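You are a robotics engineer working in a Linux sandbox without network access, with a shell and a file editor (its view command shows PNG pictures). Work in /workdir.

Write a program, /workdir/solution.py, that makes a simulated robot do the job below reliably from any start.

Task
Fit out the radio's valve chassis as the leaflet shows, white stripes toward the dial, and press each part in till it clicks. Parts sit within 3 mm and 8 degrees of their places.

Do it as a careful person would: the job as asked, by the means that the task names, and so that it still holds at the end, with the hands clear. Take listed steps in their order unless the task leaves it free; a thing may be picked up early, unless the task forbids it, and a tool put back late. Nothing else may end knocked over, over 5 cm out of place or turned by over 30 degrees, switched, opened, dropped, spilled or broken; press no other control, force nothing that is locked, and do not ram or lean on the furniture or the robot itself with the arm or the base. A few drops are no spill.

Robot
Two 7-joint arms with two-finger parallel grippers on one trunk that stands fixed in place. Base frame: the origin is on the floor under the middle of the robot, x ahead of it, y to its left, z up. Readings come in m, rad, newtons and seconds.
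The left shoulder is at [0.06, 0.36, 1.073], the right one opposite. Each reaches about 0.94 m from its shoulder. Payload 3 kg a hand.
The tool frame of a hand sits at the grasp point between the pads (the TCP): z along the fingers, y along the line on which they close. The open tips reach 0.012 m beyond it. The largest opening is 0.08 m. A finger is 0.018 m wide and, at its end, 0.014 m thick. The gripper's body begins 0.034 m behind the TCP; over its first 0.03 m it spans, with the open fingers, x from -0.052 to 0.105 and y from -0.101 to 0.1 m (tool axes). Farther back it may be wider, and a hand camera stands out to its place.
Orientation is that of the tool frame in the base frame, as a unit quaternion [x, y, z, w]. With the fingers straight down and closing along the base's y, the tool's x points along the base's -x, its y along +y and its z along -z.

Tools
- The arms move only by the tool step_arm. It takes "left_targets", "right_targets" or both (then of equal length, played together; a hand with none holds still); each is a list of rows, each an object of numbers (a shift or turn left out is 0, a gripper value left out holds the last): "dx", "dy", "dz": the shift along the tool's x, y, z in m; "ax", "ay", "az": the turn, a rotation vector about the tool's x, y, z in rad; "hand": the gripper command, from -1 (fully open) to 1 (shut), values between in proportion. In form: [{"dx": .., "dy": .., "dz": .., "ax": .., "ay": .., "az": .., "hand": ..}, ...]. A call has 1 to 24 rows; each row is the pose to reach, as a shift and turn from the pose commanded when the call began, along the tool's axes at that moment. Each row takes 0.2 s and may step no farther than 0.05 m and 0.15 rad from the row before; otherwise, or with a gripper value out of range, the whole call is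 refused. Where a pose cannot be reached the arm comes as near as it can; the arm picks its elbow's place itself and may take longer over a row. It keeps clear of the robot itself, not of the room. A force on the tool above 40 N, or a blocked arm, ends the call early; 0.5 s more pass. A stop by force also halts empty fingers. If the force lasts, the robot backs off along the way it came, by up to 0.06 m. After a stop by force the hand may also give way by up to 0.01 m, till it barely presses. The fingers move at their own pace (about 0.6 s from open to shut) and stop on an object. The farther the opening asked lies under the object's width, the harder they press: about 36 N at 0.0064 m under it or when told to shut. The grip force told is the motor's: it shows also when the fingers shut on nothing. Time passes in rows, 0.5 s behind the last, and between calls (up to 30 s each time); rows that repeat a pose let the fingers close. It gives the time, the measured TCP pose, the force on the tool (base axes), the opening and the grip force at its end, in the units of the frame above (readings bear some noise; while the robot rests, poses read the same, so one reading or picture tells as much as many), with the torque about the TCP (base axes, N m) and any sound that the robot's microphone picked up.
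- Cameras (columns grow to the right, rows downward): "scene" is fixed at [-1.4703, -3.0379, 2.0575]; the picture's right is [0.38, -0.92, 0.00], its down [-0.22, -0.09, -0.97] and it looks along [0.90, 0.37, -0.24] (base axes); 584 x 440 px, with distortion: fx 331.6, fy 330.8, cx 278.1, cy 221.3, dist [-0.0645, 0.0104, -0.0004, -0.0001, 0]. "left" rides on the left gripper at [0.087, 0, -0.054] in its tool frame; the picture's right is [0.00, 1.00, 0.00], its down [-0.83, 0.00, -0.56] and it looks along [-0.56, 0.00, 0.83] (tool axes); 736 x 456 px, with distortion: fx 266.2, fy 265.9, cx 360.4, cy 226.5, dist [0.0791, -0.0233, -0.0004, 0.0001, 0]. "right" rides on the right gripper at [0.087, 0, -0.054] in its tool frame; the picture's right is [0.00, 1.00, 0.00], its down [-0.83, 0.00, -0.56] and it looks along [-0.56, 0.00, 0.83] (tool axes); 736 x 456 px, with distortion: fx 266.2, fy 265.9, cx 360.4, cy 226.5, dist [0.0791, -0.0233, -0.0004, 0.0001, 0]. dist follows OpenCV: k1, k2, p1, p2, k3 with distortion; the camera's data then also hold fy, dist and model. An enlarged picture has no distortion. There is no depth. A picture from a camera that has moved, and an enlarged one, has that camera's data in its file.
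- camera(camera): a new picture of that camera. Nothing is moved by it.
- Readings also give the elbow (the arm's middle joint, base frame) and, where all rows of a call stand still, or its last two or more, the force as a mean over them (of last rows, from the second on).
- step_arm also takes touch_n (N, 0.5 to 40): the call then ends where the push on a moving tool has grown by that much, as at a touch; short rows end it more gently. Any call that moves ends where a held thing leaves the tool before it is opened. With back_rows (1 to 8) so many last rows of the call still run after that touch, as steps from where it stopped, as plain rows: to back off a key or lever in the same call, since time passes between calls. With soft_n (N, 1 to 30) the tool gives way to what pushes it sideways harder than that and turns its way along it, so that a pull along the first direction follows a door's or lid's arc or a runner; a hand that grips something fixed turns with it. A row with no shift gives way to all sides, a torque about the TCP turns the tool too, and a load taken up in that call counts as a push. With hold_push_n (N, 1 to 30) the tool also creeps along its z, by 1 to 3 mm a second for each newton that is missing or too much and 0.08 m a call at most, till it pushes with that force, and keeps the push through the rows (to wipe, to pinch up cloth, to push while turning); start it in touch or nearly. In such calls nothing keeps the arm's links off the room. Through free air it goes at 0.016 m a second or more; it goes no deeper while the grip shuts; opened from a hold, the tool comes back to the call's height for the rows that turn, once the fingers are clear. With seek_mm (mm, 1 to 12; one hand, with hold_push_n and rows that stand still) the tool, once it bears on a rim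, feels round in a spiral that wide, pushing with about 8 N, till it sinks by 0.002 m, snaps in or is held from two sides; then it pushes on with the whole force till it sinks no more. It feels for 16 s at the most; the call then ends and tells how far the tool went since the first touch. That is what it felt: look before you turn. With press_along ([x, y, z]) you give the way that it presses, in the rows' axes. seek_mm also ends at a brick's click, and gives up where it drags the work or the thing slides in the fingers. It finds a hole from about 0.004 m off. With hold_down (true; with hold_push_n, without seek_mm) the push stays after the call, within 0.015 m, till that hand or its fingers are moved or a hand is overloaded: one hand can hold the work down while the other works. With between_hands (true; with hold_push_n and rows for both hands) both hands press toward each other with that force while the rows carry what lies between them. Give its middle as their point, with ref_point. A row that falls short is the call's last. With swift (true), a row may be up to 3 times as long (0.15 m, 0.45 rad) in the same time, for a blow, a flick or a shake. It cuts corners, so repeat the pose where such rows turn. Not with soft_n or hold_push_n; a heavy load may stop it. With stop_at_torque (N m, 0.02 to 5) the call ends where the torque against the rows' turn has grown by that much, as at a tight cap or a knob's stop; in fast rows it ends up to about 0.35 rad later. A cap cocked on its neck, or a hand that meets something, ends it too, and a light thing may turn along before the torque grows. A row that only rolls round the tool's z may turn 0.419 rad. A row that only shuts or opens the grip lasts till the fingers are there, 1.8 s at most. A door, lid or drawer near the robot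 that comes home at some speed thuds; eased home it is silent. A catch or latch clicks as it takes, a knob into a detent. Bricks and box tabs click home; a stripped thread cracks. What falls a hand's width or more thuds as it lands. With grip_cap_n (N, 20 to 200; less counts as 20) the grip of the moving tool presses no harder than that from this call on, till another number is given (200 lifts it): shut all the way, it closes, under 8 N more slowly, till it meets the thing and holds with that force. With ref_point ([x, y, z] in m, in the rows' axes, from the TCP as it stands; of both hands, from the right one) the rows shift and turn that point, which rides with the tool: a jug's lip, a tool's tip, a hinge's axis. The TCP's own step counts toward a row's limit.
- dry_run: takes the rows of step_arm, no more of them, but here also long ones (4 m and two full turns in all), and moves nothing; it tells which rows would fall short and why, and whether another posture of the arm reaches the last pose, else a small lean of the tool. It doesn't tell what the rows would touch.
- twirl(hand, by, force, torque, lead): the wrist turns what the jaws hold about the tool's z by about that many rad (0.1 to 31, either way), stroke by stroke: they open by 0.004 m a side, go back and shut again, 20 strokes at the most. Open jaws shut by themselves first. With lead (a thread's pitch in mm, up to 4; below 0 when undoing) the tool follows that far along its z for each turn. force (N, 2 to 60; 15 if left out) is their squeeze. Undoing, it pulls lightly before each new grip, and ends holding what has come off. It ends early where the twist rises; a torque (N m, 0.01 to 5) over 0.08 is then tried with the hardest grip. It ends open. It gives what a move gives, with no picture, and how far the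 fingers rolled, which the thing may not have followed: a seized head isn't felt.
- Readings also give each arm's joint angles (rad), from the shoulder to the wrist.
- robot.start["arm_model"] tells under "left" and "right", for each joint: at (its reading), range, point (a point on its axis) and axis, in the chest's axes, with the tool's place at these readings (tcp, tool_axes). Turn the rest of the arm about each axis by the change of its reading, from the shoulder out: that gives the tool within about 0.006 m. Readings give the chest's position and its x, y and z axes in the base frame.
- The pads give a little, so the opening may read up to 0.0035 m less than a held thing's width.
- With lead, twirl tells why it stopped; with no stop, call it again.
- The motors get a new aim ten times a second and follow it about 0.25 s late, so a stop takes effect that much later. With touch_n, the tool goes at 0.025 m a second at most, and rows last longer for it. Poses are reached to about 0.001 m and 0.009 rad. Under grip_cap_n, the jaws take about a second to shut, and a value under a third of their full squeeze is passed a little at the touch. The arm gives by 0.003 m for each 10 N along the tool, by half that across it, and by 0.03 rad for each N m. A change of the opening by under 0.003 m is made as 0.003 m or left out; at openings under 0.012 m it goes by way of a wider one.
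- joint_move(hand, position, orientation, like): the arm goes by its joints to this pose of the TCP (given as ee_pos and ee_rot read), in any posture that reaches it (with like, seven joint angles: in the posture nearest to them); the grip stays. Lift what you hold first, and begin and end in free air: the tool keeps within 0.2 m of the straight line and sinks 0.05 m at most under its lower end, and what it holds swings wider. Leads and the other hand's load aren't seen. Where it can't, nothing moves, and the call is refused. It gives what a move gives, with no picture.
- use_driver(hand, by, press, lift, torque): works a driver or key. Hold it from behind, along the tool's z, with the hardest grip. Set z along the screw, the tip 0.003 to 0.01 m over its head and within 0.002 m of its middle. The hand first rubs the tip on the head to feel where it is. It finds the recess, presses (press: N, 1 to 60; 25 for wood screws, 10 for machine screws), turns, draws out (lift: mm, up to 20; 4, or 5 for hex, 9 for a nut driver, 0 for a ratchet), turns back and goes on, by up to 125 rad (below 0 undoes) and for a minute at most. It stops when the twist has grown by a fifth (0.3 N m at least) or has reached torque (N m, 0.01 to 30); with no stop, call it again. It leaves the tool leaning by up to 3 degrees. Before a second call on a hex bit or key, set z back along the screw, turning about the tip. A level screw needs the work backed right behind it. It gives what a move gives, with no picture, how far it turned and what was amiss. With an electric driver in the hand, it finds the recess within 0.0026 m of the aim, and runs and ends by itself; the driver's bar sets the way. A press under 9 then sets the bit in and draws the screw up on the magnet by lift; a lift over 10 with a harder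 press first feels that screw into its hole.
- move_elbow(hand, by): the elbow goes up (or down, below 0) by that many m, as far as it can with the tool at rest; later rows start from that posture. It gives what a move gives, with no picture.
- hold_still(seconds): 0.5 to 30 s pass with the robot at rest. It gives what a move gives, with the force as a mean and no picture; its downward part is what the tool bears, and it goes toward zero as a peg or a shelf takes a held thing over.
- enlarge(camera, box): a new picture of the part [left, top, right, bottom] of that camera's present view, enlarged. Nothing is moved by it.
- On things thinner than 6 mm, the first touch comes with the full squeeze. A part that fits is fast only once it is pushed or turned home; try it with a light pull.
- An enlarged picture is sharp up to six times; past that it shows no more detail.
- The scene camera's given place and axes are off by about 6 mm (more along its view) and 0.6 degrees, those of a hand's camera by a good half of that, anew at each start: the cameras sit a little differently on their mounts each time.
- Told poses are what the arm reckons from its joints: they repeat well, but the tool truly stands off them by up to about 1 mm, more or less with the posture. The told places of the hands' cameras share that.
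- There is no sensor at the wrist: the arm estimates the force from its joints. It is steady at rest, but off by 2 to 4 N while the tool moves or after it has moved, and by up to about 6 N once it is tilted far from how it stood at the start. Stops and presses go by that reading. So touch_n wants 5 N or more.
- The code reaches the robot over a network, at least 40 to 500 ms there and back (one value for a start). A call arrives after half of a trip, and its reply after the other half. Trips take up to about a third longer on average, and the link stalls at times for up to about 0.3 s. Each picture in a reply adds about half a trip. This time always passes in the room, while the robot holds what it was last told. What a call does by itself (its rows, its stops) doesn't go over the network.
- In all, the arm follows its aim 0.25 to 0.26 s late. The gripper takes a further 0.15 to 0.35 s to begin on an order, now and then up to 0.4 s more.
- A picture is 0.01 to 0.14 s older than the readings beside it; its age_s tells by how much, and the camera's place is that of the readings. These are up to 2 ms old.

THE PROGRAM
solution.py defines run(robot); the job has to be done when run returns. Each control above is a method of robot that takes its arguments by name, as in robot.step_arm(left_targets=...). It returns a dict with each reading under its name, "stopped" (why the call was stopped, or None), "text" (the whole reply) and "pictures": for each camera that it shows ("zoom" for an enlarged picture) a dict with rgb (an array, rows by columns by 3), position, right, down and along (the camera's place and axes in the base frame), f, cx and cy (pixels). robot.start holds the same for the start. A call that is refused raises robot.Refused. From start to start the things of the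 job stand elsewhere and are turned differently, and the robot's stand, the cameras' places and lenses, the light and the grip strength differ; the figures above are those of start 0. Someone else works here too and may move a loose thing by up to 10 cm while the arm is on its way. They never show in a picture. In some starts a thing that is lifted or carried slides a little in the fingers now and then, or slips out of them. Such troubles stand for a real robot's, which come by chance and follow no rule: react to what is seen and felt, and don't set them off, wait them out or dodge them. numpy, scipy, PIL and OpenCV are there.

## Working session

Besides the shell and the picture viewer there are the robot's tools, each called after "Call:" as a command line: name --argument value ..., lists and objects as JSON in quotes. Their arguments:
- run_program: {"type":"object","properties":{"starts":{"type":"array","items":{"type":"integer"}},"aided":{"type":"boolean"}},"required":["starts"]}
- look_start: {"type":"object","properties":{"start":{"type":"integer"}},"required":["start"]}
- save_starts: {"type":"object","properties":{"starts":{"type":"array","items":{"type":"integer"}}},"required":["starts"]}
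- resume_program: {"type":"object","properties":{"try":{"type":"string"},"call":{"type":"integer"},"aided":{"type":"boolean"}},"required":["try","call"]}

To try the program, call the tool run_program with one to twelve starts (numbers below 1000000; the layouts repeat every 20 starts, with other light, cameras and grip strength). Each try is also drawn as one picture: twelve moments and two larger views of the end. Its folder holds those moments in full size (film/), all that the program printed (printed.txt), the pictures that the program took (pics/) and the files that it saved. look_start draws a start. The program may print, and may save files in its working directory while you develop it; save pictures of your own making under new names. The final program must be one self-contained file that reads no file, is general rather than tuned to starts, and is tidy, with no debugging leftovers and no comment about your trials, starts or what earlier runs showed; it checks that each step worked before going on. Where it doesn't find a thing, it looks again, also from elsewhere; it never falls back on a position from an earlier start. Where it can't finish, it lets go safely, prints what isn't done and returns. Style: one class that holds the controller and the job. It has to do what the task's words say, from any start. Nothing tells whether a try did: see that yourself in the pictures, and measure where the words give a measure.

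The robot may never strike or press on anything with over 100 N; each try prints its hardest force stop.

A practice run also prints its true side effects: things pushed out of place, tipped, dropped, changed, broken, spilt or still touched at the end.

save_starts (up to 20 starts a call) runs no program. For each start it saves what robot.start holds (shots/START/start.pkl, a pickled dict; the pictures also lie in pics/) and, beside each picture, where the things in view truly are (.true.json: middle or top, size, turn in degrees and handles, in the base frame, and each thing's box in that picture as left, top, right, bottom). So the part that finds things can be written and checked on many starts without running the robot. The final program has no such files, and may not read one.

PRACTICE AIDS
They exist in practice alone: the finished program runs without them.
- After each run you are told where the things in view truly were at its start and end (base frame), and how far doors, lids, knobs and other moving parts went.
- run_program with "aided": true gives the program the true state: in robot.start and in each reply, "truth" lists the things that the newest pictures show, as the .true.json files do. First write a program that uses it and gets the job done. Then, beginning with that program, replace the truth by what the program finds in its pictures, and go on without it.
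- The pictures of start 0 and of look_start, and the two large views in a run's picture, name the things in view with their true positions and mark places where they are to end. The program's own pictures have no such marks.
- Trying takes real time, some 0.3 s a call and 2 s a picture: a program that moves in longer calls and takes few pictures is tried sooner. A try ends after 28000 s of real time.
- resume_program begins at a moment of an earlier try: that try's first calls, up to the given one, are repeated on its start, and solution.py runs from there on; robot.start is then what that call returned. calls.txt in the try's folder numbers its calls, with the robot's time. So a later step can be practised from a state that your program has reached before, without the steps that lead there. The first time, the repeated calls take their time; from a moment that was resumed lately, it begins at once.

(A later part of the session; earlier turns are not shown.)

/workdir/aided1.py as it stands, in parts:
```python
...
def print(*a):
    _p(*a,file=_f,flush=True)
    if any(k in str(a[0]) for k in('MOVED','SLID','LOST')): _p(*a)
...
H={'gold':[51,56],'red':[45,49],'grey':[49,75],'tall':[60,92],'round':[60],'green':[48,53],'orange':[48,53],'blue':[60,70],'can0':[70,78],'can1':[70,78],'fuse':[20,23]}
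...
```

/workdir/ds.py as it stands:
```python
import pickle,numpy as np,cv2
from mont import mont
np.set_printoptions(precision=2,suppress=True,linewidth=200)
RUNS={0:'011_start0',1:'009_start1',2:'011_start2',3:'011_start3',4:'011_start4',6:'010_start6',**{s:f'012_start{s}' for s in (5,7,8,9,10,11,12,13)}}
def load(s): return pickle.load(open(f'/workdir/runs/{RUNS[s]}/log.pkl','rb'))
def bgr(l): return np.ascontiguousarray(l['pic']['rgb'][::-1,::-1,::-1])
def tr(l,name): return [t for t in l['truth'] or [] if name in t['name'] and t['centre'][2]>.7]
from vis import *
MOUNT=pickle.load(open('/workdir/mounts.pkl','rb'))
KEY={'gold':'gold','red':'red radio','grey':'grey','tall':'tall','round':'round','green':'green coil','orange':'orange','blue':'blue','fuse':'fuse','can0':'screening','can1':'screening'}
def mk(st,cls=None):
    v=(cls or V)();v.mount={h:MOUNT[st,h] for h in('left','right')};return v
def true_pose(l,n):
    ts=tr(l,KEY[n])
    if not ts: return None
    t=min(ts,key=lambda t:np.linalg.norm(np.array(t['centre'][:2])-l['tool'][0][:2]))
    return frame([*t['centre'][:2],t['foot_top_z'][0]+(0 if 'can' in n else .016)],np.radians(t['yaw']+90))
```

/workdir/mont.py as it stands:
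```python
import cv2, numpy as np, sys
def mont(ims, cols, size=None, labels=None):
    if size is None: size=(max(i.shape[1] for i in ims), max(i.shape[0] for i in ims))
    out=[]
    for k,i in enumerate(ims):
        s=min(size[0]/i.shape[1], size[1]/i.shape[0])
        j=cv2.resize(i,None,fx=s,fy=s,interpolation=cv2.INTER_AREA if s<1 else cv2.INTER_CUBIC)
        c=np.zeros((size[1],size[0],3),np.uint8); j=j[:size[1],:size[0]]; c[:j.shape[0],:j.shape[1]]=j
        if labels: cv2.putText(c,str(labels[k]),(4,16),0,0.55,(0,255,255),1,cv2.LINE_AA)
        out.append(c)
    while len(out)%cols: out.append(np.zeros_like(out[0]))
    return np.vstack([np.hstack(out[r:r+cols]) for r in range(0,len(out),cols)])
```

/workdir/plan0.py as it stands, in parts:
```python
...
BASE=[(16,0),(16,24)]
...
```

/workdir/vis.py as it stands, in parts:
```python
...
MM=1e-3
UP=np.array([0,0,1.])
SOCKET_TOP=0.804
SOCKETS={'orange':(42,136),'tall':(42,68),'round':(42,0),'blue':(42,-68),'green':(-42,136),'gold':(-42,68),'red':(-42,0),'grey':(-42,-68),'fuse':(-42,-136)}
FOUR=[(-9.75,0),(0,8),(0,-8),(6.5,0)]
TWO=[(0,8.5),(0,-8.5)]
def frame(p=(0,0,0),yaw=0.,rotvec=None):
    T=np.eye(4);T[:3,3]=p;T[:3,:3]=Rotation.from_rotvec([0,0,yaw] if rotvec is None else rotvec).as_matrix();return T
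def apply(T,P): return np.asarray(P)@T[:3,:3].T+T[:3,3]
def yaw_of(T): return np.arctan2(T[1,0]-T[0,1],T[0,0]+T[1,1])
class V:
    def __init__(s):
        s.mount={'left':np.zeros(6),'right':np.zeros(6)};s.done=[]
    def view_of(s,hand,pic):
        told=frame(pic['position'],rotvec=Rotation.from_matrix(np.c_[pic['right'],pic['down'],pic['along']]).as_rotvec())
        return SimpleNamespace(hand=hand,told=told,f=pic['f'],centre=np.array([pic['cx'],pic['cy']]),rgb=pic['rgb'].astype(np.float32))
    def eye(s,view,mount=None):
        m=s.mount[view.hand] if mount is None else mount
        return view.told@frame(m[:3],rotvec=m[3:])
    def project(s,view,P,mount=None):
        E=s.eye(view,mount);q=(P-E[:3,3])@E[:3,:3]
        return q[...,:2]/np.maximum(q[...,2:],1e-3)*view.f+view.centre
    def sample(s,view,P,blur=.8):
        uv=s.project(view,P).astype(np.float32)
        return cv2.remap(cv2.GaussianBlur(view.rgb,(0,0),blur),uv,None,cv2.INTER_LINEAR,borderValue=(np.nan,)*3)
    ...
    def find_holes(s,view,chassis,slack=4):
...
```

View /workdir/v/a.png

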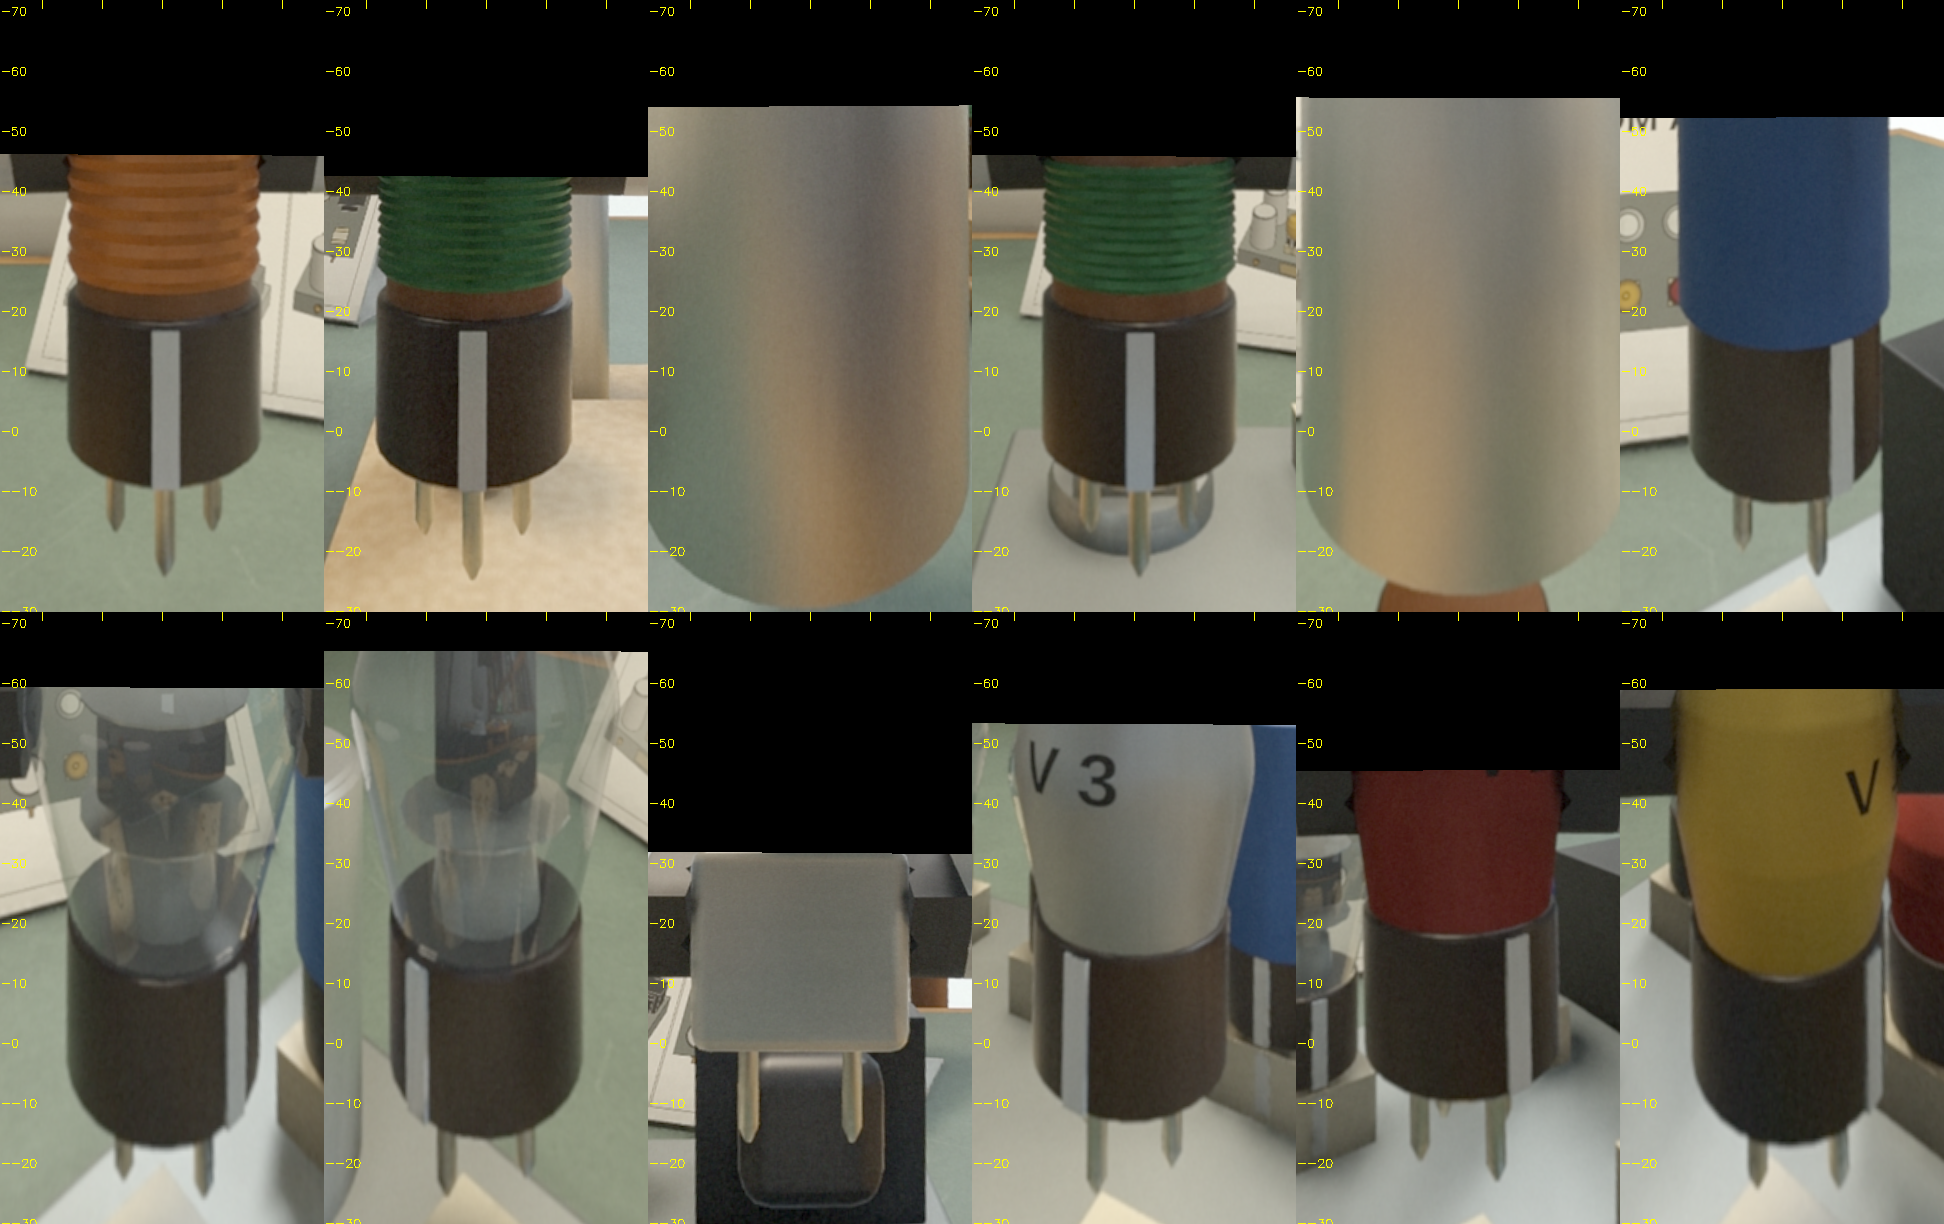

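```bash
cd /workdir && python - <<'E'
s=open('vis.py').read()
s=s.replace("class V:",'''BASE=[(16,0),(16,23.5),(15,24)]
PROFILES={'gold':BASE+[(18,41),(18,60),(13,74),(4,82)],'red':BASE+[(17,37),(17,52),(12,66),(4,72)],'grey':BASE+[(19.5,45),(19.5,52),(14.5,70),(14,80),(4,88)],
'tall':BASE+[(22,57),(22,62),(15,88),(15,98),(4,108)],'round':BASE+[(21,46),(23,60),(20,72),(12,81),(4,84)],
'green':BASE+[(14.5,24.1),(14.5,27),(16,27.1),(16,61),(14.5,61.1),(14.5,66)],'orange':BASE+[(14.5,24.1),(14.5,27),(16,27.1),(16,61),(14.5,61.1),(14.5,66)],
'blue':[(16,0),(16,22),(17.5,23),(17.5,81),(15.5,84)],'can':[(27,0),(27,89),(24,92)]}
RIMS={'gold':[(15,24)],'red':[(15,24)],'grey':[(15,24)],'tall':[],'round':[],'green':[(13.5,66)],'orange':[(13.5,66)],'blue':[(17.5,23),(15.5,83)],'can':[(27,0),(27,89),(24,92)]}
PAR=dict(rb=16.,zb=.5,sr=16.3,sw=2.,s0=1.,s1=23.,pr=1.5,fr=2.)
def unit(v): return v/np.linalg.norm(v,axis=-1,keepdims=True)
def outline(kind,eye):
    parts=[]
    def add(P,along,outward,sign,group,radius=0.):
        N=unit(np.cross(along,P-eye));N*=np.sign((N*outward).sum(-1))[:,None]
        parts.append((P+radius*N,N,np.full(len(P),sign),np.full(len(P),group,object)))
    def line(a,b,outward,sign,group,radius=0.,gap=1.5):
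        a,b=np.array(a,float),np.array(b,float);n=max(2,int(np.linalg.norm(b-a)/gap))
        add(a+np.outer((np.arange(n)+.5)/n,b-a),b-a,outward,sign,group,radius)
    def rim(r,z,sign,group):
        a=np.arange(0,2*np.pi,1.5/r);out=np.c_[np.cos(a),np.sin(a),0*a]
        add(out*r+UP*z,np.cross(UP,out),out-UP,sign,group)
    side=unit(np.cross(UP,eye))
    if kind=='fuse':
        rr=PAR['fr'];half=np.array([8,17,16.])-rr;mid=UP*16
        for i in range(3):
            for sj,sk in ((1,1),(1,-1),(-1,1),(-1,-1)):
                a,j,k=np.eye(3)[i],np.eye(3)[i-1]*sj,np.eye(3)[i-2]*sk;c=mid+(j+k)*half
                if ((eye-c)@j-rr)*((eye-c)@k-rr)<0: line(c-a*half,c+a*half,j+k,0,f'box{i}{sj}{sk}',rr)
        hidden=lambda Q:(np.abs(Q-mid)<half+rr/2).all(-1)
    else:
        prof=np.array(PROFILES[kind],float);d=np.hypot(*eye[:2]);facing=np.arctan2(eye[1],eye[0])
        for k,((r0,z0),(r1,z1)) in enumerate(zip(prof,prof[1:])):
            z=np.arange(z0+1,z1-.5,1.5);slope=(r1-r0)/(z1-z0);r=r0+slope*(z-z0);c=(r+slope*(eye[2]-z))/d
            ok=np.abs(c)<.95
            for way in (1,-1):
                a=facing+way*np.arccos(c[ok]);out=np.c_[np.cos(a),np.sin(a),0*a]
                add(out*r[ok,None]+np.outer(z[ok],UP),out*slope+UP,out,int(k==0 and kind!='can'),'base' if k==0 and kind!='can' else f'{kind}{k}')
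        for k,(r,z) in enumerate(RIMS[kind]): rim(r,z,0,f'{kind}rim{k}')
        hidden=lambda Q:np.hypot(Q[...,0],Q[...,1])<np.interp(Q[...,2],prof[:,1],prof[:,0],0,0)-.25
    if kind not in ('can','fuse'):
        rim(PAR['rb'],PAR['zb'],1,'foot')
        x,w,z0,z1=-PAR['sr'],PAR['sw'],PAR['s0'],PAR['s1']
        for y in (w,-w): line((x,y,z0),(x,y,z1),(0,y,0),-1,'stripe',gap=.8)
        line((x,-w,z1),(x,w,z1),UP,-1,'stripetop',gap=.8)
    if kind!='can':
        for x,y in TWO if kind=='fuse' else FOUR:
            for way in (1,-1):
                line((x,y,-13),(x,y,0),way*side,0,'pin',PAR['pr'])
                line(np.array([x,y,-13.3])+way*side*PAR['pr'],np.array([x,y,-16])+way*side*.3,way*side,0,'tip',gap=1)
    P,N,sign,group=(np.concatenate(c) for c in zip(*parts))
    seen=~hidden(P[:,None]+unit(eye-P)[:,None]*np.arange(1,70,2.)[:,None]).any(1)
    return P[seen]*MM,N[seen],sign[seen],group[seen]
class V:
    def edges(s,view,kind,T,floor=-1,ceiling=1):
        P,N,sign,group=outline(kind,apply(np.linalg.inv(T),s.eye(view)[:3,3])/MM)
        keep=(P[:,2]>floor)&(P[:,2]<ceiling)
        return P[keep],N[keep],sign[keep],group[keep]
    def contrast(s,inner,outer,sign):
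        d=outer-inner
        e=np.where(sign==0,np.linalg.norm(d,axis=-1)/1.7,sign*d.mean(-1))
        return np.nan_to_num(np.maximum(e,0))
    def fit(s,view,kind,T,slack,floor=-1,ceiling=1,windows=(2,1.2,.8,.5,.4,.4),pivot=0.):
        T0=T;H=frame(UP*pivot);pixel=np.linalg.norm(T[:3,3]-s.eye(view)[:3,3])/view.f/MM
        for window in windows:
            window=max(window,pixel)
            P,N,sign,group=s.edges(view,kind,T,floor,ceiling)
            t=np.arange(-int(5*window/pixel)-3,int(5*window/pixel)+4)*pixel/2
            across=s.sample(view,apply(T,P[:,None]+t[:,None]*N[:,None]*MM));t=t[2:-2]
            E=s.contrast(across[:,:-4],across[:,4:],sign[:,None])/(np.nan_to_num(across).mean((1,2))[:,None]+30)
            peak=(E[:,1:-1]>=E[:,:-2])&(E[:,1:-1]>E[:,2:]);strength=E[:,1:-1]**2/(E[:,1:-1]**2+.08**2)
            i=(peak*strength*np.exp(-.5*(t[1:-1]/window)**2)).argmax(1);rows=np.arange(len(P))
            a,b,c=(E[rows,i+k] for k in range(3))
            shift=t[i+1]+pixel/4*(a-c)/np.minimum(a-2*b+c,-1e-6)*peak[rows,i];weight=(peak*strength)[rows,i]
            J=np.c_[N,np.cross(P/MM-UP*pivot/MM,N)]
            D=np.linalg.inv(T@H)@T0@H;pull=np.r_[D[:3,3]/MM,Rotation.from_matrix(D[:3,:3]).as_rotvec()]
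            prior=np.diag(.25/np.square(slack));x=np.zeros(6)
            for scale in (1,.6,.4,.3):
                w=weight/(1+((shift-J@x)/(scale*window))**2)**1.5
                x=np.linalg.solve(J.T@(J*w[:,None])+prior,J.T@(w*shift)+prior@pull)
            T=T@H@frame(x[:3]*MM,rotvec=x[3:])@np.linalg.inv(H)
        s.dbg=(apply(T,P),group,shift-J@x,weight,apply(T,P+N*(shift-J@x)[:,None]*MM))
        return T,float(np.mean(weight*(np.abs(shift-J@x)<1.2*window)))''',1)
open('vis.py','w').write(s)
E
cat >> ds.py <<'E'
def overlay(v,w,crop=True,gam=.65):
    P,g,r,wt,Q=v.dbg;uv=v.project(w,P);k=2
    im=cv2.resize((255*(w.rgb[...,::-1]/255)**gam).astype(np.uint8),None,fx=k,fy=k,interpolation=cv2.INTER_CUBIC)
    for a,rr,ww in zip((uv+.5)*k-.5,r,wt): cv2.circle(im,tuple(int(x*8) for x in a),12,(0,255,0) if abs(rr)<.35 and ww>.3 else (0,0,255),-1,cv2.LINE_AA,3)
    if crop:
        lo=np.clip(uv.min(0)*k-30,0,None).astype(int);hi=(uv.max(0)*k+30).astype(int);im=im[lo[1]:hi[1],lo[0]:hi[0]]
    return np.ascontiguousarray(im[::-1,::-1])
def diff(A,B):
    return np.r_[(A[:3,3]-B[:3,3])*1000@B[:3,:3],np.degrees(Rotation.from_matrix(B[:3,:3].T@A[:3,:3]).as_rotvec())]
E
cat > t3.py <<'E'
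from ds import *
import collections,sys
G=collections.defaultdict(list);D=collections.defaultdict(list);ims=[]
for st in (7,8,9,10,11,12):
    L=load(st);v=mk(st)
    for l in L:
        tag,_,n=l['tag'].partition(' ')
        if tag not in('mid','held','hover','pre'): continue
        k=n.rstrip('01');w=v.view_of(l['h'],l['pic']);T=true_pose(l,n)
        if T is None: continue
        held=tag in('mid','held');hh=l['tool'][0][2]-T[2,3]
        F,q=v.fit(w,k,T,[2,2,2,.03,.03,.05] if held else [2,2,.3,.003,.003,.05],floor=-1 if held else 0,ceiling=hh-.012,pivot=hh if held else 0)
        P,g,r,wt,Q=v.dbg
        for a in set(g):
            m=(g==a)
            if wt[m].sum()>1: G[a,tag if tag=='hover' else 'near'].append((np.average(r[m],weights=wt[m]),wt[m].mean()))
        D[k,tag].append(np.r_[diff(F,T),q])
        if st==int(sys.argv[1]) and tag==sys.argv[2]: ims.append(overlay(v,w))
for a in sorted(G):
    x=np.array(G[a]);print(a[0],a[1],len(x),'%.2f'%np.median(x[:,0]),'w%.1f'%x[:,1].mean(),end=' | ')
print()
for a in sorted(D):
    if a[1] in('mid','hover'): x=np.array(D[a]);print(a,np.median(x,0).round(1),x.std(0).round(1))
cv2.imwrite('v/a.png',mont(ims,7,(280,480)))
E
time python t3.py 8 hover
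```

```text
base hover 53 -0.27 w0.9 | base near 162 -0.07 w0.9 | blue2 hover 6 -0.03 w1.0 | blue2 near 18 0.01 w0.9 | blue3 hover 5 0.92 w0.8 | bluerim0 hover 6 0.00 w0.8 | bluerim0 near 18 -0.05 w0.9 | bluerim1 hover 6 0.27 w0.9 | box01-1 hover 6 -0.29 w0.7 | box011 hover 6 -0.30 w0.6 | box1-1-1 hover 6 -0.03 w1.0 | box1-1-1 near 18 -0.01 w0.8 | box111 hover 6 -0.69 w0.9 | box2-1-1 hover 6 -0.25 w0.7 | box2-1-1 near 18 -0.04 w0.9 | box21-1 hover 6 -0.43 w0.7 | box21-1 near 18 -0.13 w0.9 | can0 hover 25 -0.08 w0.4 | can0 near 73 -0.03 w0.7 | can1 hover 10 -0.33 w1.0 | canrim0 near 48 0.02 w0.8 | canrim1 hover 25 -0.43 w0.8 | canrim2 hover 25 -0.07 w0.9 | foot hover 53 -0.10 w0.5 | foot near 162 -0.00 w0.9 | gold2 hover 6 0.11 w0.9 | gold2 near 18 0.11 w0.9 | gold3 hover 6 -0.06 w1.0 | gold3 near 18 -0.02 w0.9 | gold4 hover 6 0.09 w0.9 | goldrim0 hover 6 0.09 w1.0 | goldrim0 near 18 0.09 w1.0 | green3 near 36 0.13 w0.9 | green5 hover 12 -0.21 w1.0 | green5 near 36 -0.22 w1.0 | green7 hover 12 -0.06 w0.9 | greenrim0 hover 12 0.17 w0.9 | grey2 hover 6 -0.07 w0.9 | grey2 near 18 -0.02 w0.9 | grey3 hover 6 -0.07 w1.0 | grey3 near 18 0.03 w0.8 | grey4 hover 6 0.09 w1.0 | grey4 near 16 0.04 w0.7 | grey5 hover 6 0.49 w1.0 | greyrim0 hover 6 0.21 w1.0 | greyrim0 near 18 0.08 w0.9 | orange3 near 18 0.24 w1.0 | orange5 hover 6 -0.20 w1.0 | orange5 near 18 -0.29 w1.0 | orange7 hover 6 0.16 w0.9 | orangerim0 hover 6 0.09 w0.9 | pin near 120 0.05 w0.9 | red2 hover 6 0.09 w0.9 | red2 near 18 -0.07 w1.0 | red3 hover 6 -0.10 w1.0 | red4 hover 6 -0.00 w1.0 | redrim0 hover 6 0.07 w0.9 | redrim0 near 18 0.11 w0.9 | round2 hover 6 -0.04 w0.9 | round2 near 18 -0.06 w0.9 | round3 hover 6 0.12 w0.9 | round3 near 17 -0.16 w0.9 | round4 hover 6 -0.31 w0.9 | stripe hover 53 -0.04 w0.8 | stripe near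 162 -0.01 w1.0 | stripetop hover 48 0.09 w1.0 | stripetop near 144 -0.01 w1.0 | tall2 hover 6 0.02 w0.9 | tall2 near 18 0.02 w0.8 | tall3 hover 6 0.00 w0.8 | tall3 near 18 0.03 w0.7 | tall4 hover 6 -0.52 w0.5 | tall4 near 17 -0.10 w0.6 | tall5 hover 6 -0.34 w0.7 | tall6 hover 6 0.62 w0.6 | tip near 120 0.29 w0.8 | 
('blue', 'hover') [ 0.4 -0.7 -0.1 -0.   0.   0.1  0.7] [0.5 0.2 0.1 0.  0.  0.3 0.1]
('blue', 'mid') [ 0.3 -0.3  0.3  0.1  0.5  0.1  0.9] [0.5 0.3 0.3 0.3 0.2 0.5 0. ]
('can', 'hover') [ 0.3  0.2 -0.1  0.   0.   0.   0.5] [0.7 0.8 0.1 0.  0.  0.  0. ]
('can', 'mid') [ 3.  -1.3 -2.5 -0.3 -0.3  0.   0.7] [0.8 1.2 0.4 0.3 0.3 0.  0.1]
('fuse', 'hover') [ 0.   0.2 -0.  -0.  -0.   0.2  0.5] [0.5 0.9 0.  0.  0.  1.  0.1]
('fuse', 'mid') [ 0.   0.4 -0.1  0.2  0.1 -0.   0.9] [0.4 0.9 0.4 0.3 0.1 0.3 0.1]
('gold', 'hover') [-0.1 -0.5 -0.  -0.   0.  -0.2  0.8] [0.4 0.4 0.  0.  0.  0.4 0. ]
('gold', 'mid') [ 0.5 -0.8 -0.2 -0.8 -0.8  1.1  0.9] [0.5 0.5 0.4 0.3 0.3 0.2 0. ]
('green', 'hover') [ 0.4 -0.3 -0.1 -0.  -0.  -0.1  0.8] [0.6 0.9 0.  0.  0.  0.2 0.1]
('green', 'mid') [ 1.4 -0.1 -0.6  0.1 -0.4  0.1  0.9] [0.5 0.9 0.2 0.2 0.2 0.3 0. ]
('grey', 'hover') [ 0.8 -0.2 -0.   0.   0.   0.3  0.7] [0.6 0.3 0.  0.  0.  0.4 0.1]
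('grey', 'mid') [ 1.1  0.1 -0.3  0.4 -0.5  0.   0.9] [0.6 0.7 0.4 0.5 0.3 0.4 0. ]
('orange', 'hover') [ 0.7 -0.6 -0.1 -0.  -0.   0.4  0.7] [0.4 0.2 0.  0.  0.  0.2 0.1]
('orange', 'mid') [ 0.9 -0.3 -0.1 -0.1 -0.2 -0.2  0.9] [0.6 0.2 0.3 0.3 0.3 0.3 0. ]
('red', 'hover') [ 0.3 -0.8 -0.   0.  -0.   0.5  0.8] [0.6 0.5 0.  0.  0.  0.2 0. ]
('red', 'mid') [ 1.  -1.  -0.4 -0.5 -0.1  0.7  0.9] [0.4 0.1 0.4 0.3 0.3 0.3 0. ]
('round', 'hover') [-0.  -0.2 -0.   0.  -0.   0.9  0.7] [0.4 0.4 0.  0.  0.  0.5 0. ]
('round', 'mid') [ 0.2 -0.7  0.   0.3  0.2  0.5  0.9] [0.5 0.6 0.3 0.5 0.5 0.4 0. ]
('tall', 'hover') [ 0.7  0.2 -0.   0.   0.   1.2  0.6] [0.4 0.4 0.  0.  0.  0.7 0. ]
('tall', 'mid') [ 1.1  0.6 -0.4  0.3 -0.2 -0.4  0.8] [0.6 0.7 0.4 0.3 0.3 0.7 0. ]
real	0m13.987s
user	0m12.866s
sys	0m0.745s
```

View /workdir/v/a.png

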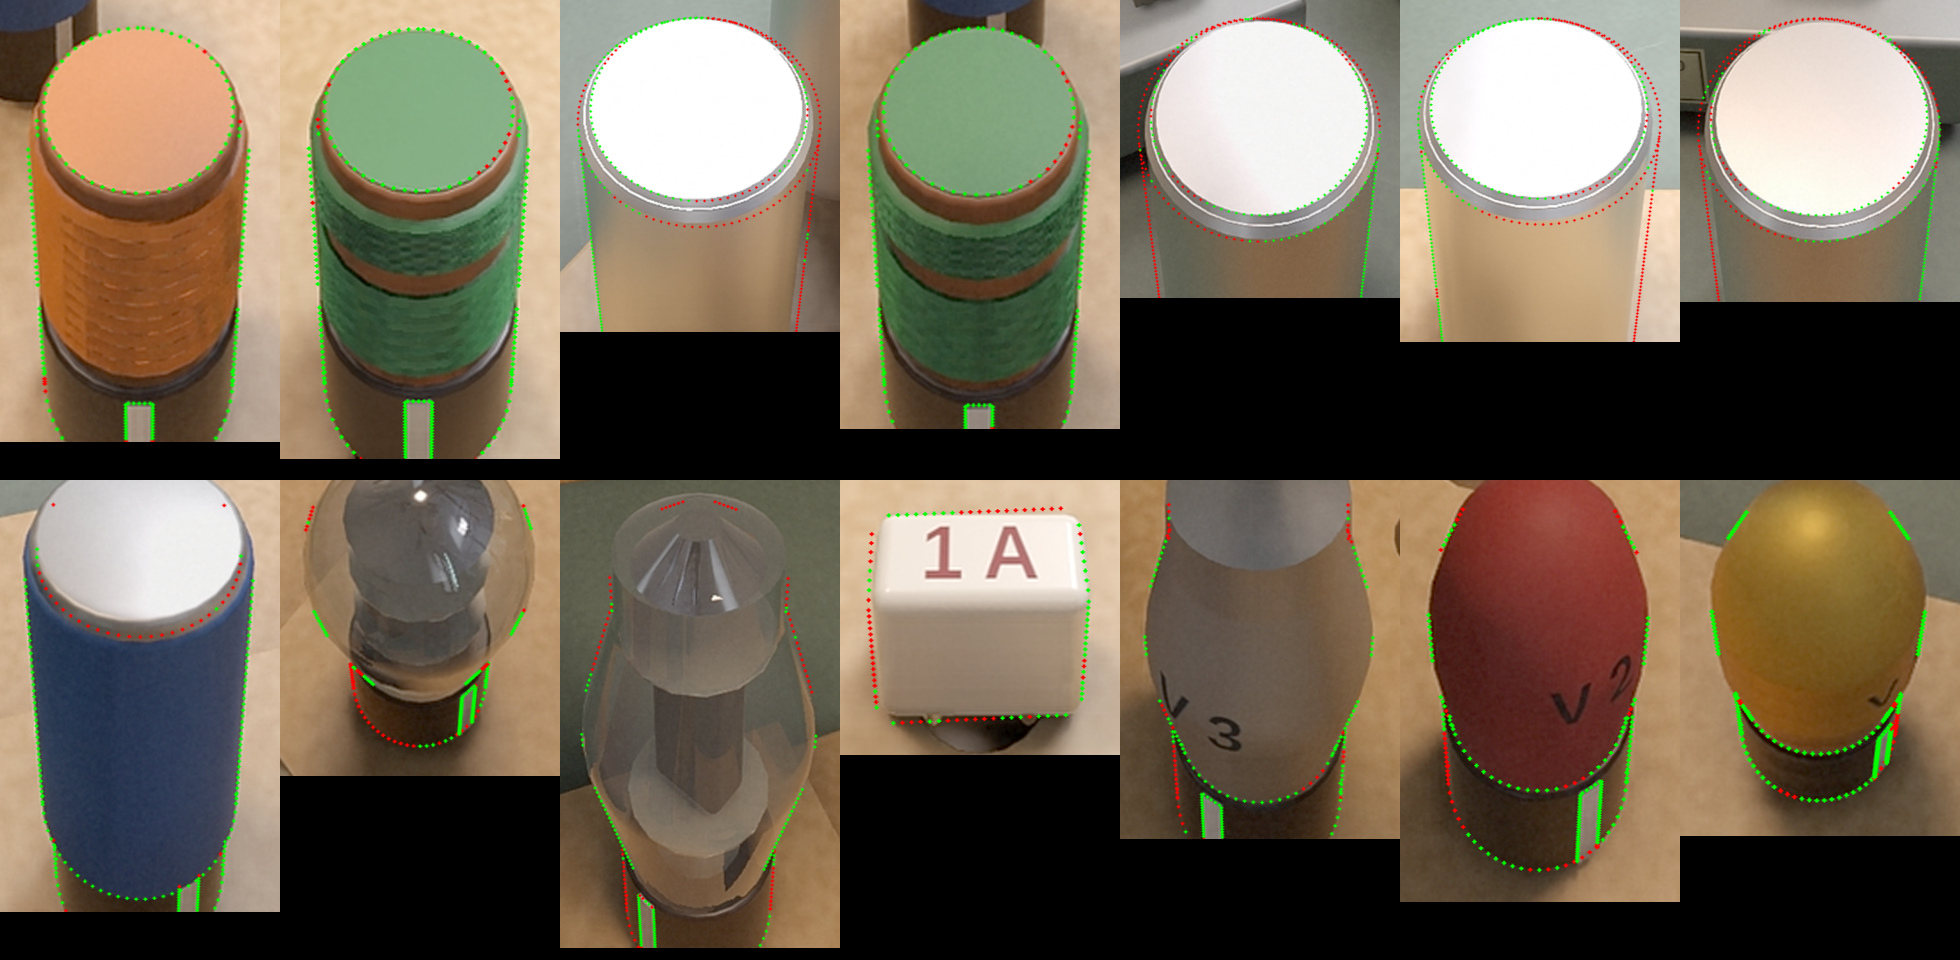

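```bash
cd /workdir && cat > t4.py <<'E'
from ds import *
import collections,sys,vis
G=collections.defaultdict(list)
for st in (7,8,9,10,11,12,0,2,3,4):
    L=load(st);v=mk(st)
    for l in L:
        tag,_,n=l['tag'].partition(' ')
        if tag not in('mid','held','hover','pre','above'): continue
        k=n.rstrip('01')
        if len(sys.argv)>1 and k not in sys.argv[1:]: continue
        w=v.view_of(l['h'],l['pic']);T=true_pose(l,n)
        if T is None: continue
        held=tag not in('pre','hover');hh=l['tool'][0][2]-T[2,3]
        e=v.eye(w)[:3,3];d=T[:3,3]-e;a=np.arctan2(d[1],d[0])
        # offsets at the true pose, lateral error removed by left/right averaging
        P,N,sign,g=v.edges(w,k,T,-1 if held else 0,hh-.012)
        F,q=v.fit(w,k,T,[1e-3,1e-3,1e-3,1e-5,1e-5,1e-5],floor=-1 if held else 0,ceiling=hh-.012,windows=(1.2,))
        Pw,g,r,wt,Q=v.dbg;lat=(N@T[:3,:3].T)@np.cross(UP,unit(d*[1,1,0]))
        for a in set(g):
          for zb in ([(0,15),(15,35),(35,60),(60,95)] if a=='can0' else [(0,10),(10,20),(20,32)] if a.startswith('box2') else [(-99,999)]):
            m=(g==a)&(wt>.5)&(P[:,2]*1000>=zb[0])&(P[:,2]*1000<zb[1])
            key=(a[:4] if a.startswith('box2') or a.startswith('box0') else a)+(str(zb) if zb[0]>=0 else '')
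            if a.startswith('box2') or a.startswith('box0'):
                if m.sum()>2: G[key,tag=='hover'].append(np.median(r[m]))
                continue
            l1,l2,l3=m&(lat>.7),m&(lat<-.7),m&(abs(lat)<.5)
            if l1.sum()>1 and l2.sum()>1: G[key+' lat',tag=='hover'].append((np.median(r[l1])+np.median(r[l2]))/2)
            for nm,mm in(('up',l3&(N[:,2]>0)),('dn',l3&(N[:,2]<0))):
                if mm.sum()>2: G[key+' '+nm,tag=='hover'].append(np.median(r[mm]))
for a in sorted(G):
    x=np.array(G[a])
    if len(x)>5: print(a[0],'H' if a[1] else 'n',len(x),'%.2f'%np.median(x),end=' | ')
E
python t4.py; python - <<'E'
from ds import *
L=load(8);v=mk(8);out=[]
for l in L:
    if l['tag'] in('pre fuse','held fuse'): out.append(bgr(l))
cv2.imwrite('/workdir/v/a.png',np.hstack(out))
E
```

```text
base lat n 324 -0.18 | base lat H 89 -0.36 | blue2 lat n 36 -0.08 | blue2 lat H 10 -0.06 | bluerim0 dn n 36 -0.82 | bluerim0 dn H 8 -0.25 | bluerim0 lat n 36 -0.40 | bluerim0 lat H 10 -0.12 | bluerim1 dn H 10 0.43 | bluerim1 lat H 10 0.06 | box0 H 20 -0.46 | box1-1-1 dn n 36 -0.01 | box1-1-1 dn H 10 0.11 | box111 up H 10 -0.97 | box2(0, 10) n 71 -0.18 | box2(0, 10) H 18 -0.39 | box2(10, 20) H 18 -0.42 | box2(20, 32) H 20 -0.46 | can0(0, 15) lat n 120 -0.79 | can0(0, 15) lat H 10 -0.89 | can0(15, 35) lat n 142 -0.78 | can0(15, 35) lat H 30 -0.93 | can0(35, 60) lat n 134 -0.73 | can0(35, 60) lat H 40 -0.93 | can0(60, 95) lat n 43 -0.77 | can0(60, 95) lat H 41 -0.93 | canrim0 dn n 104 -0.56 | canrim0 lat n 89 -0.72 | canrim1 dn H 41 -0.52 | canrim1 lat H 41 -0.96 | canrim1 up H 41 -0.46 | canrim2 dn H 41 0.12 | canrim2 lat H 41 0.07 | canrim2 up H 41 -0.30 | foot dn n 324 -0.28 | foot dn H 42 0.01 | foot lat n 321 -0.29 | foot lat H 86 -0.22 | gold2 lat n 36 0.03 |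 gold2 lat H 10 0.02 | gold3 lat n 26 -0.06 | gold3 lat H 10 -0.14 | gold4 lat H 10 0.26 | goldrim0 dn n 36 0.07 | goldrim0 dn H 10 -0.09 | goldrim0 lat n 36 0.12 | goldrim0 lat H 10 0.23 | green5 lat n 65 -0.32 | green5 lat H 20 -0.30 | green7 lat H 20 0.13 | greenrim0 dn H 20 0.22 | greenrim0 lat H 20 0.39 | greenrim0 up H 20 -0.04 | grey2 lat n 36 -0.05 | grey2 lat H 10 -0.11 | grey3 lat n 30 -0.05 | grey3 lat H 10 -0.12 | grey4 lat n 21 -0.10 | grey4 lat H 10 0.03 | grey5 lat H 10 0.48 | greyrim0 dn n 36 0.05 | greyrim0 dn H 10 0.13 | greyrim0 lat n 36 0.28 | greyrim0 lat H 10 0.35 | orange5 lat n 33 -0.43 | orange5 lat H 10 -0.26 | orange7 lat H 10 0.02 | orangerim0 dn H 10 0.11 | orangerim0 lat H 10 0.29 | orangerim0 up H 10 0.20 | pin lat n 258 -0.05 | red2 lat n 36 -0.21 | red2 lat H 10 0.07 | red3 lat H 10 -0.15 | red4 lat H 10 0.14 | redrim0 dn n 36 0.12 | redrim0 dn H 10 -0.10 | redrim0 lat n 36 0.23 | redrim0 lat H 10 0.08 | round2 lat n 36 -0.31 | round3 lat n 8 -0.35 | round3 lat H 10 -0.07 | round4 lat H 10 -0.26 | stripe lat n 324 -0.06 | stripe lat H 88 -0.06 | stripetop up n 215 0.02 | stripetop up H 50 0.22 | tall2 lat n 36 -0.14 | tall2 lat H 10 -0.12 | tall3 lat n 27 -0.17 | tall3 lat H 10 -0.18 | tall4 lat n 18 -0.33 | tall4 lat H 10 -0.76 | tall5 lat H 10 -0.49 | tall6 up H 10 0.93 | tip lat n 254 0.02 | 
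```

View /workdir/v/a.png

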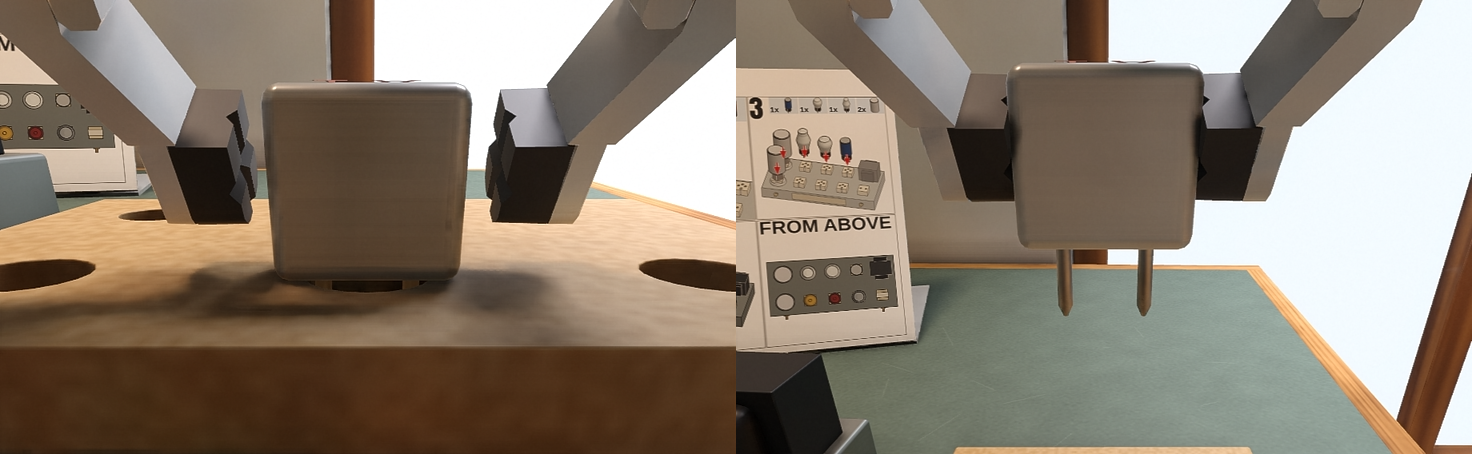

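```bash
cd /workdir && python - <<'E'
import re
s=open('vis.py').read()
a=s.index('BASE=[');b=s.index('def unit')
s=s[:a]+'''BASE=[(15.82,0),(15.82,23.5),(15.1,24)]
COIL=BASE+[(14.5,24.1),(14.5,27),(15.65,27.1),(15.65,61),(14.5,61.1),(14.5,66)]
PROFILES={'gold':BASE+[(17.9,41),(17.9,60),(13.2,74),(4,82)],'red':BASE+[(16.9,37),(16.9,52),(12.1,66),(4,72)],'grey':BASE+[(19.4,45),(19.4,52),(14.5,70),(14.5,80),(4,88)],
'tall':BASE+[(21.8,57),(21.8,62),(14.5,88),(14.5,98),(4,108)],'round':BASE+[(20.7,46),(22.7,60),(19.8,72),(12,81),(4,84)],
'green':COIL,'orange':COIL,
'blue':[(15.82,0),(15.82,23),(17.42,24),(17.42,81),(15.5,84)],'can':[(26.22,0),(26.22,89),(24.1,92)]}
RIMS={'gold':[(15.2,24)],'red':[(15.2,24)],'grey':[(15.2,24)],'tall':[],'round':[],'green':[(13.8,66)],'orange':[(13.8,66)],'blue':[(17.3,23.9),(15.6,84)],'can':[(26.22,0),(26.22,89),(24.1,92)]}
PAR=dict(rb=15.72,zb=.55,sr=16.3,sw=1.95,s0=1.,s1=23.,pr=1.46,fr=2.8)
'''+s[b:]
s=s.replace("np.array([8,17,16.])","np.array([8,16.9,16.])")
s+='''    def fit_chassis(s,view,C,name=None,slack=4):
        found=s.find_holes(view,C,slack)
        if len(found)<2: return None,found
        P,uv=(np.array([f[i] for f in found]) for i in (0,1))
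        w=np.array([1 if name in(None,f[2]) else .3 for f in found])[:,None]*500/view.f
        def pose(x): return frame([C[0,3]+x[0],C[1,3]+x[1],SOCKET_TOP+x[2]],yaw_of(C)+x[3])
        r=least_squares(lambda x:np.r_[((s.project(view,apply(pose(x),P))-uv)*w).ravel(),x*[10,10,400,8]],np.zeros(4),loss='cauchy',f_scale=.4,x_scale=1e-3)
        s.rms=r.fun[:-4].std()
        return pose(r.x),found
'''
open('vis.py','w').write(s)
E
python t4.py | tr '|' '\n' | awk '{v=$NF; if (v>0.2||v<-0.2) printf "%s|",$0}'; echo
cat > t5.py <<'E'
from ds import *
import collections,sys
D=collections.defaultdict(list)
for st in (7,8,9,10,11,12,13):
    L=load(st);v=mk(st);v.done=[]
    for l in L:
        tag,_,n=l['tag'].partition(' ');k=n.rstrip('01')
        seatname={'can0':'orange','can1':'green'}.get(n,n)
        onch=n and (l['h']=='left' or n=='fuse')
        if tag=='done' and onch: v.done.append(n)
        if tag not in('mid','above') or not onch: continue
        w=v.view_of(l['h'],l['pic']);T=true_pose(l,n);hh=l['tool'][0][2]-T[2,3]
        t=tr(l,'chassis')[0];y=np.radians(t['yaw']+90);Ct=frame([*t['centre'][:2],.804],y)@frame([.006,0,0])
        F,q=v.fit(w,k,T,[2,2,2,.03,.03,.05],ceiling=hh-.012,pivot=hh)
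        C,f=v.fit_chassis(w,Ct,seatname)
        if C is None: print(st,l['tag'],'no holes');continue
        S=frame(np.r_[SOCKETS[seatname],0]*MM);tip=frame([0,0,0 if k=='can' else -.016])
        e=diff(F@tip,C@S)-diff(T@tip,Ct@S)
        D[k,tag].append(np.r_[e,(C[2,3]-.804)*1000,sum(a[2]==n for a in f),len(f),v.rms,q])
for a in sorted(D):
    x=np.array(D[a]);print(a,np.mean(x,0).round(1),x.std(0)[:7].round(1),x.min(0)[7:9])
E
python t5.py
```

```text
 base lat H 89 -0.24 | bluerim0 dn H 8 0.30 | bluerim1 dn H 10 -0.91 | bluerim1 lat H 10 0.44 | bluerim1 up H 10 1.60 | box0 H 20 -0.25 | box1-1-1 dn H 10 0.38 | box111 up H 10 -0.66 | box2(20, 32) H 20 -0.26 | can0(60, 95) lat H 41 -0.28 | canrim1 lat H 41 -0.38 | canrim2 up H 41 -0.38 | goldrim0 dn H 10 -0.26 | greenrim0 up H 20 -0.26 | grey5 lat H 10 0.24 | greyrim0 lat H 10 0.24 | red2 lat n 36 -0.24 | round2 lat n 36 -0.21 | round3 lat H 10 0.22 | stripetop up H 50 0.22 | tall4 lat H 10 -0.42 | tall6 up H 10 1.04 | |
7 mid gold no holes
7 above gold no holes
8 above blue no holes
8 above round no holes
8 mid gold no holes
8 above gold no holes
10 above round no holes
10 mid gold no holes
10 above gold no holes
('blue', 'above') [-0.1  0.1  0.9 -0.3 -0.3 -0.3 -0.7  2.2  3.5  0.2  0.9] [1.1 0.9 1.  0.2 0.2 0.6 1. ] [1. 2.]
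('blue', 'mid') [ 0.3 -0.   0.3 -0.3 -0.2 -0.1 -0.2  3.   5.   0.1  0.9] [0.5 0.8 0.4 0.3 0.3 0.3 0.2] [0. 2.]
('can', 'above') [ 0.  -0.  -0.2 -0.2  0.1 -0.1 -0.   0.   7.9  0.   0.7] [0.7 0.7 0.5 0.3 0.2 0.2 0.1] [0. 4.]
('can', 'mid') [ 0.1  0.  -0.2 -0.1  0.  -0.1  0.   0.  10.9  0.   0.7] [0.6 0.6 0.4 0.2 0.2 0.2 0.1] [0. 7.]
('fuse', 'above') [-0.1 -0.1  0.  -0.1  0.1 -0.2 -0.1  2.   3.9  0.1  0.9] [0.8 0.5 0.3 0.2 0.1 0.5 0.2] [2. 3.]
('fuse', 'mid') [-0.6  0.  -0.   0.1  0.4 -0.  -0.2  2.   6.   0.   0.8] [0.9 0.3 0.3 0.2 0.1 0.3 0.2] [2. 6.]
('gold', 'above') [-0.1  0.3  0.8  0.  -0.3  0.6 -0.1  2.   2.   0.   0.9] [0.5 0.5 0.3 0.1 0.2 0.2 0.1] [2. 2.]
('gold', 'mid') [-0.3  0.3  1.  -0.  -0.1  0.5 -0.6  4.   4.   0.2  0.9] [0.5 0.6 0.3 0.1 0.3 0.2 0. ] [4. 4.]
('green', 'above') [-0.1  0.3  0.2  0.1  0.1  0.   0.   3.  10.1  0.1  0.9] [0.6 0.2 0.2 0.3 0.2 0.4 0.1] [3. 9.]
('green', 'mid') [ 0.  -0.   0.   0.1 -0.1  0.1  0.   4.  16.   0.1  0.9] [0.6 0.3 0.3 0.2 0.3 0.4 0.1] [ 4. 16.]
('grey', 'above') [ 0.2  0.1  0.3  0.1 -0.  -0.1 -0.3  3.   9.4  0.2  0.9] [0.4 0.4 0.3 0.5 0.2 0.6 0.3] [3. 9.]
('grey', 'mid') [ 0.   0.1  0.3  0.   0.1  0.1 -0.4  4.  12.   0.1  0.9] [0.5 0.6 0.3 0.5 0.3 0.6 0.3] [ 4. 12.]
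('orange', 'above') [-0.   0.1  0.3 -0.1  0.  -0.2  0.1  3.   6.   0.1  0.9] [0.7 0.6 0.2 0.2 0.1 0.3 0.2] [3. 5.]
('orange', 'mid') [-0.2  0.1  0.3 -0.1  0.1 -0.1 -0.1  4.   8.   0.1  0.9] [0.4 0.6 0.3 0.3 0.2 0.4 0.2] [4. 8.]
('red', 'above') [ 0.  -0.4  0.  -0.3  0.3 -1.  -0.3  2.4  3.1  1.   0.9] [0.8 0.5 0.5 0.6 0.2 0.6 0.3] [2. 2.]
('red', 'mid') [ 0.2 -0.3  0.1 -0.2  0.6  0.1 -0.2  3.1  5.4  0.1  0.9] [0.5 0.6 0.3 0.6 0.4 0.2 0.2] [2. 4.]
('round', 'above') [-0.1  0.5  1.3  0.6  0.1  0.1 -0.3  1.8  2.6  0.1  0.9] [0.7 0.7 0.2 0.6 0.7 0.4 0.2] [1. 2.]
('round', 'mid') [-0.3  0.6  1.   0.5  0.4 -0.3 -0.2  2.3  8.4  0.1  0.9] [0.8 0.6 0.2 0.5 0.6 0.4 0.3] [0. 5.]
('tall', 'above') [-0.3 -0.3  0.9 -0.   0.1  0.2 -0.2  2.   2.   0.   0.8] [0.6 0.6 0.5 0.5 0.3 0.5 0.1] [2. 2.]
('tall', 'mid') [-0.2 -0.1  0.7 -0.   0.2  0.2 -0.4  4.   4.   0.1  0.8] [0.8 0.5 0.2 0.3 0.2 0.5 0.3] [4. 4.]
```

```bash
cd /workdir && python - <<'E'
from ds import *
out=[];lab=[]
for st,tag in [(7,'mid gold'),(10,'mid gold'),(8,'mid blue'),(8,'mid round'),(10,'mid round'),(8,'mid red')]:
    l=[l for l in load(st) if l['tag']==tag][0];out.append(bgr(l)[:,100:-100]);lab.append(f'{st} {tag}')
for st in (9,11): out.append(bgr(load(st)[2]));lab.append(st)
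cv2.imwrite('v/a.png',mont(out,4,(490,400),lab))
E
```

```text
(no output)
```

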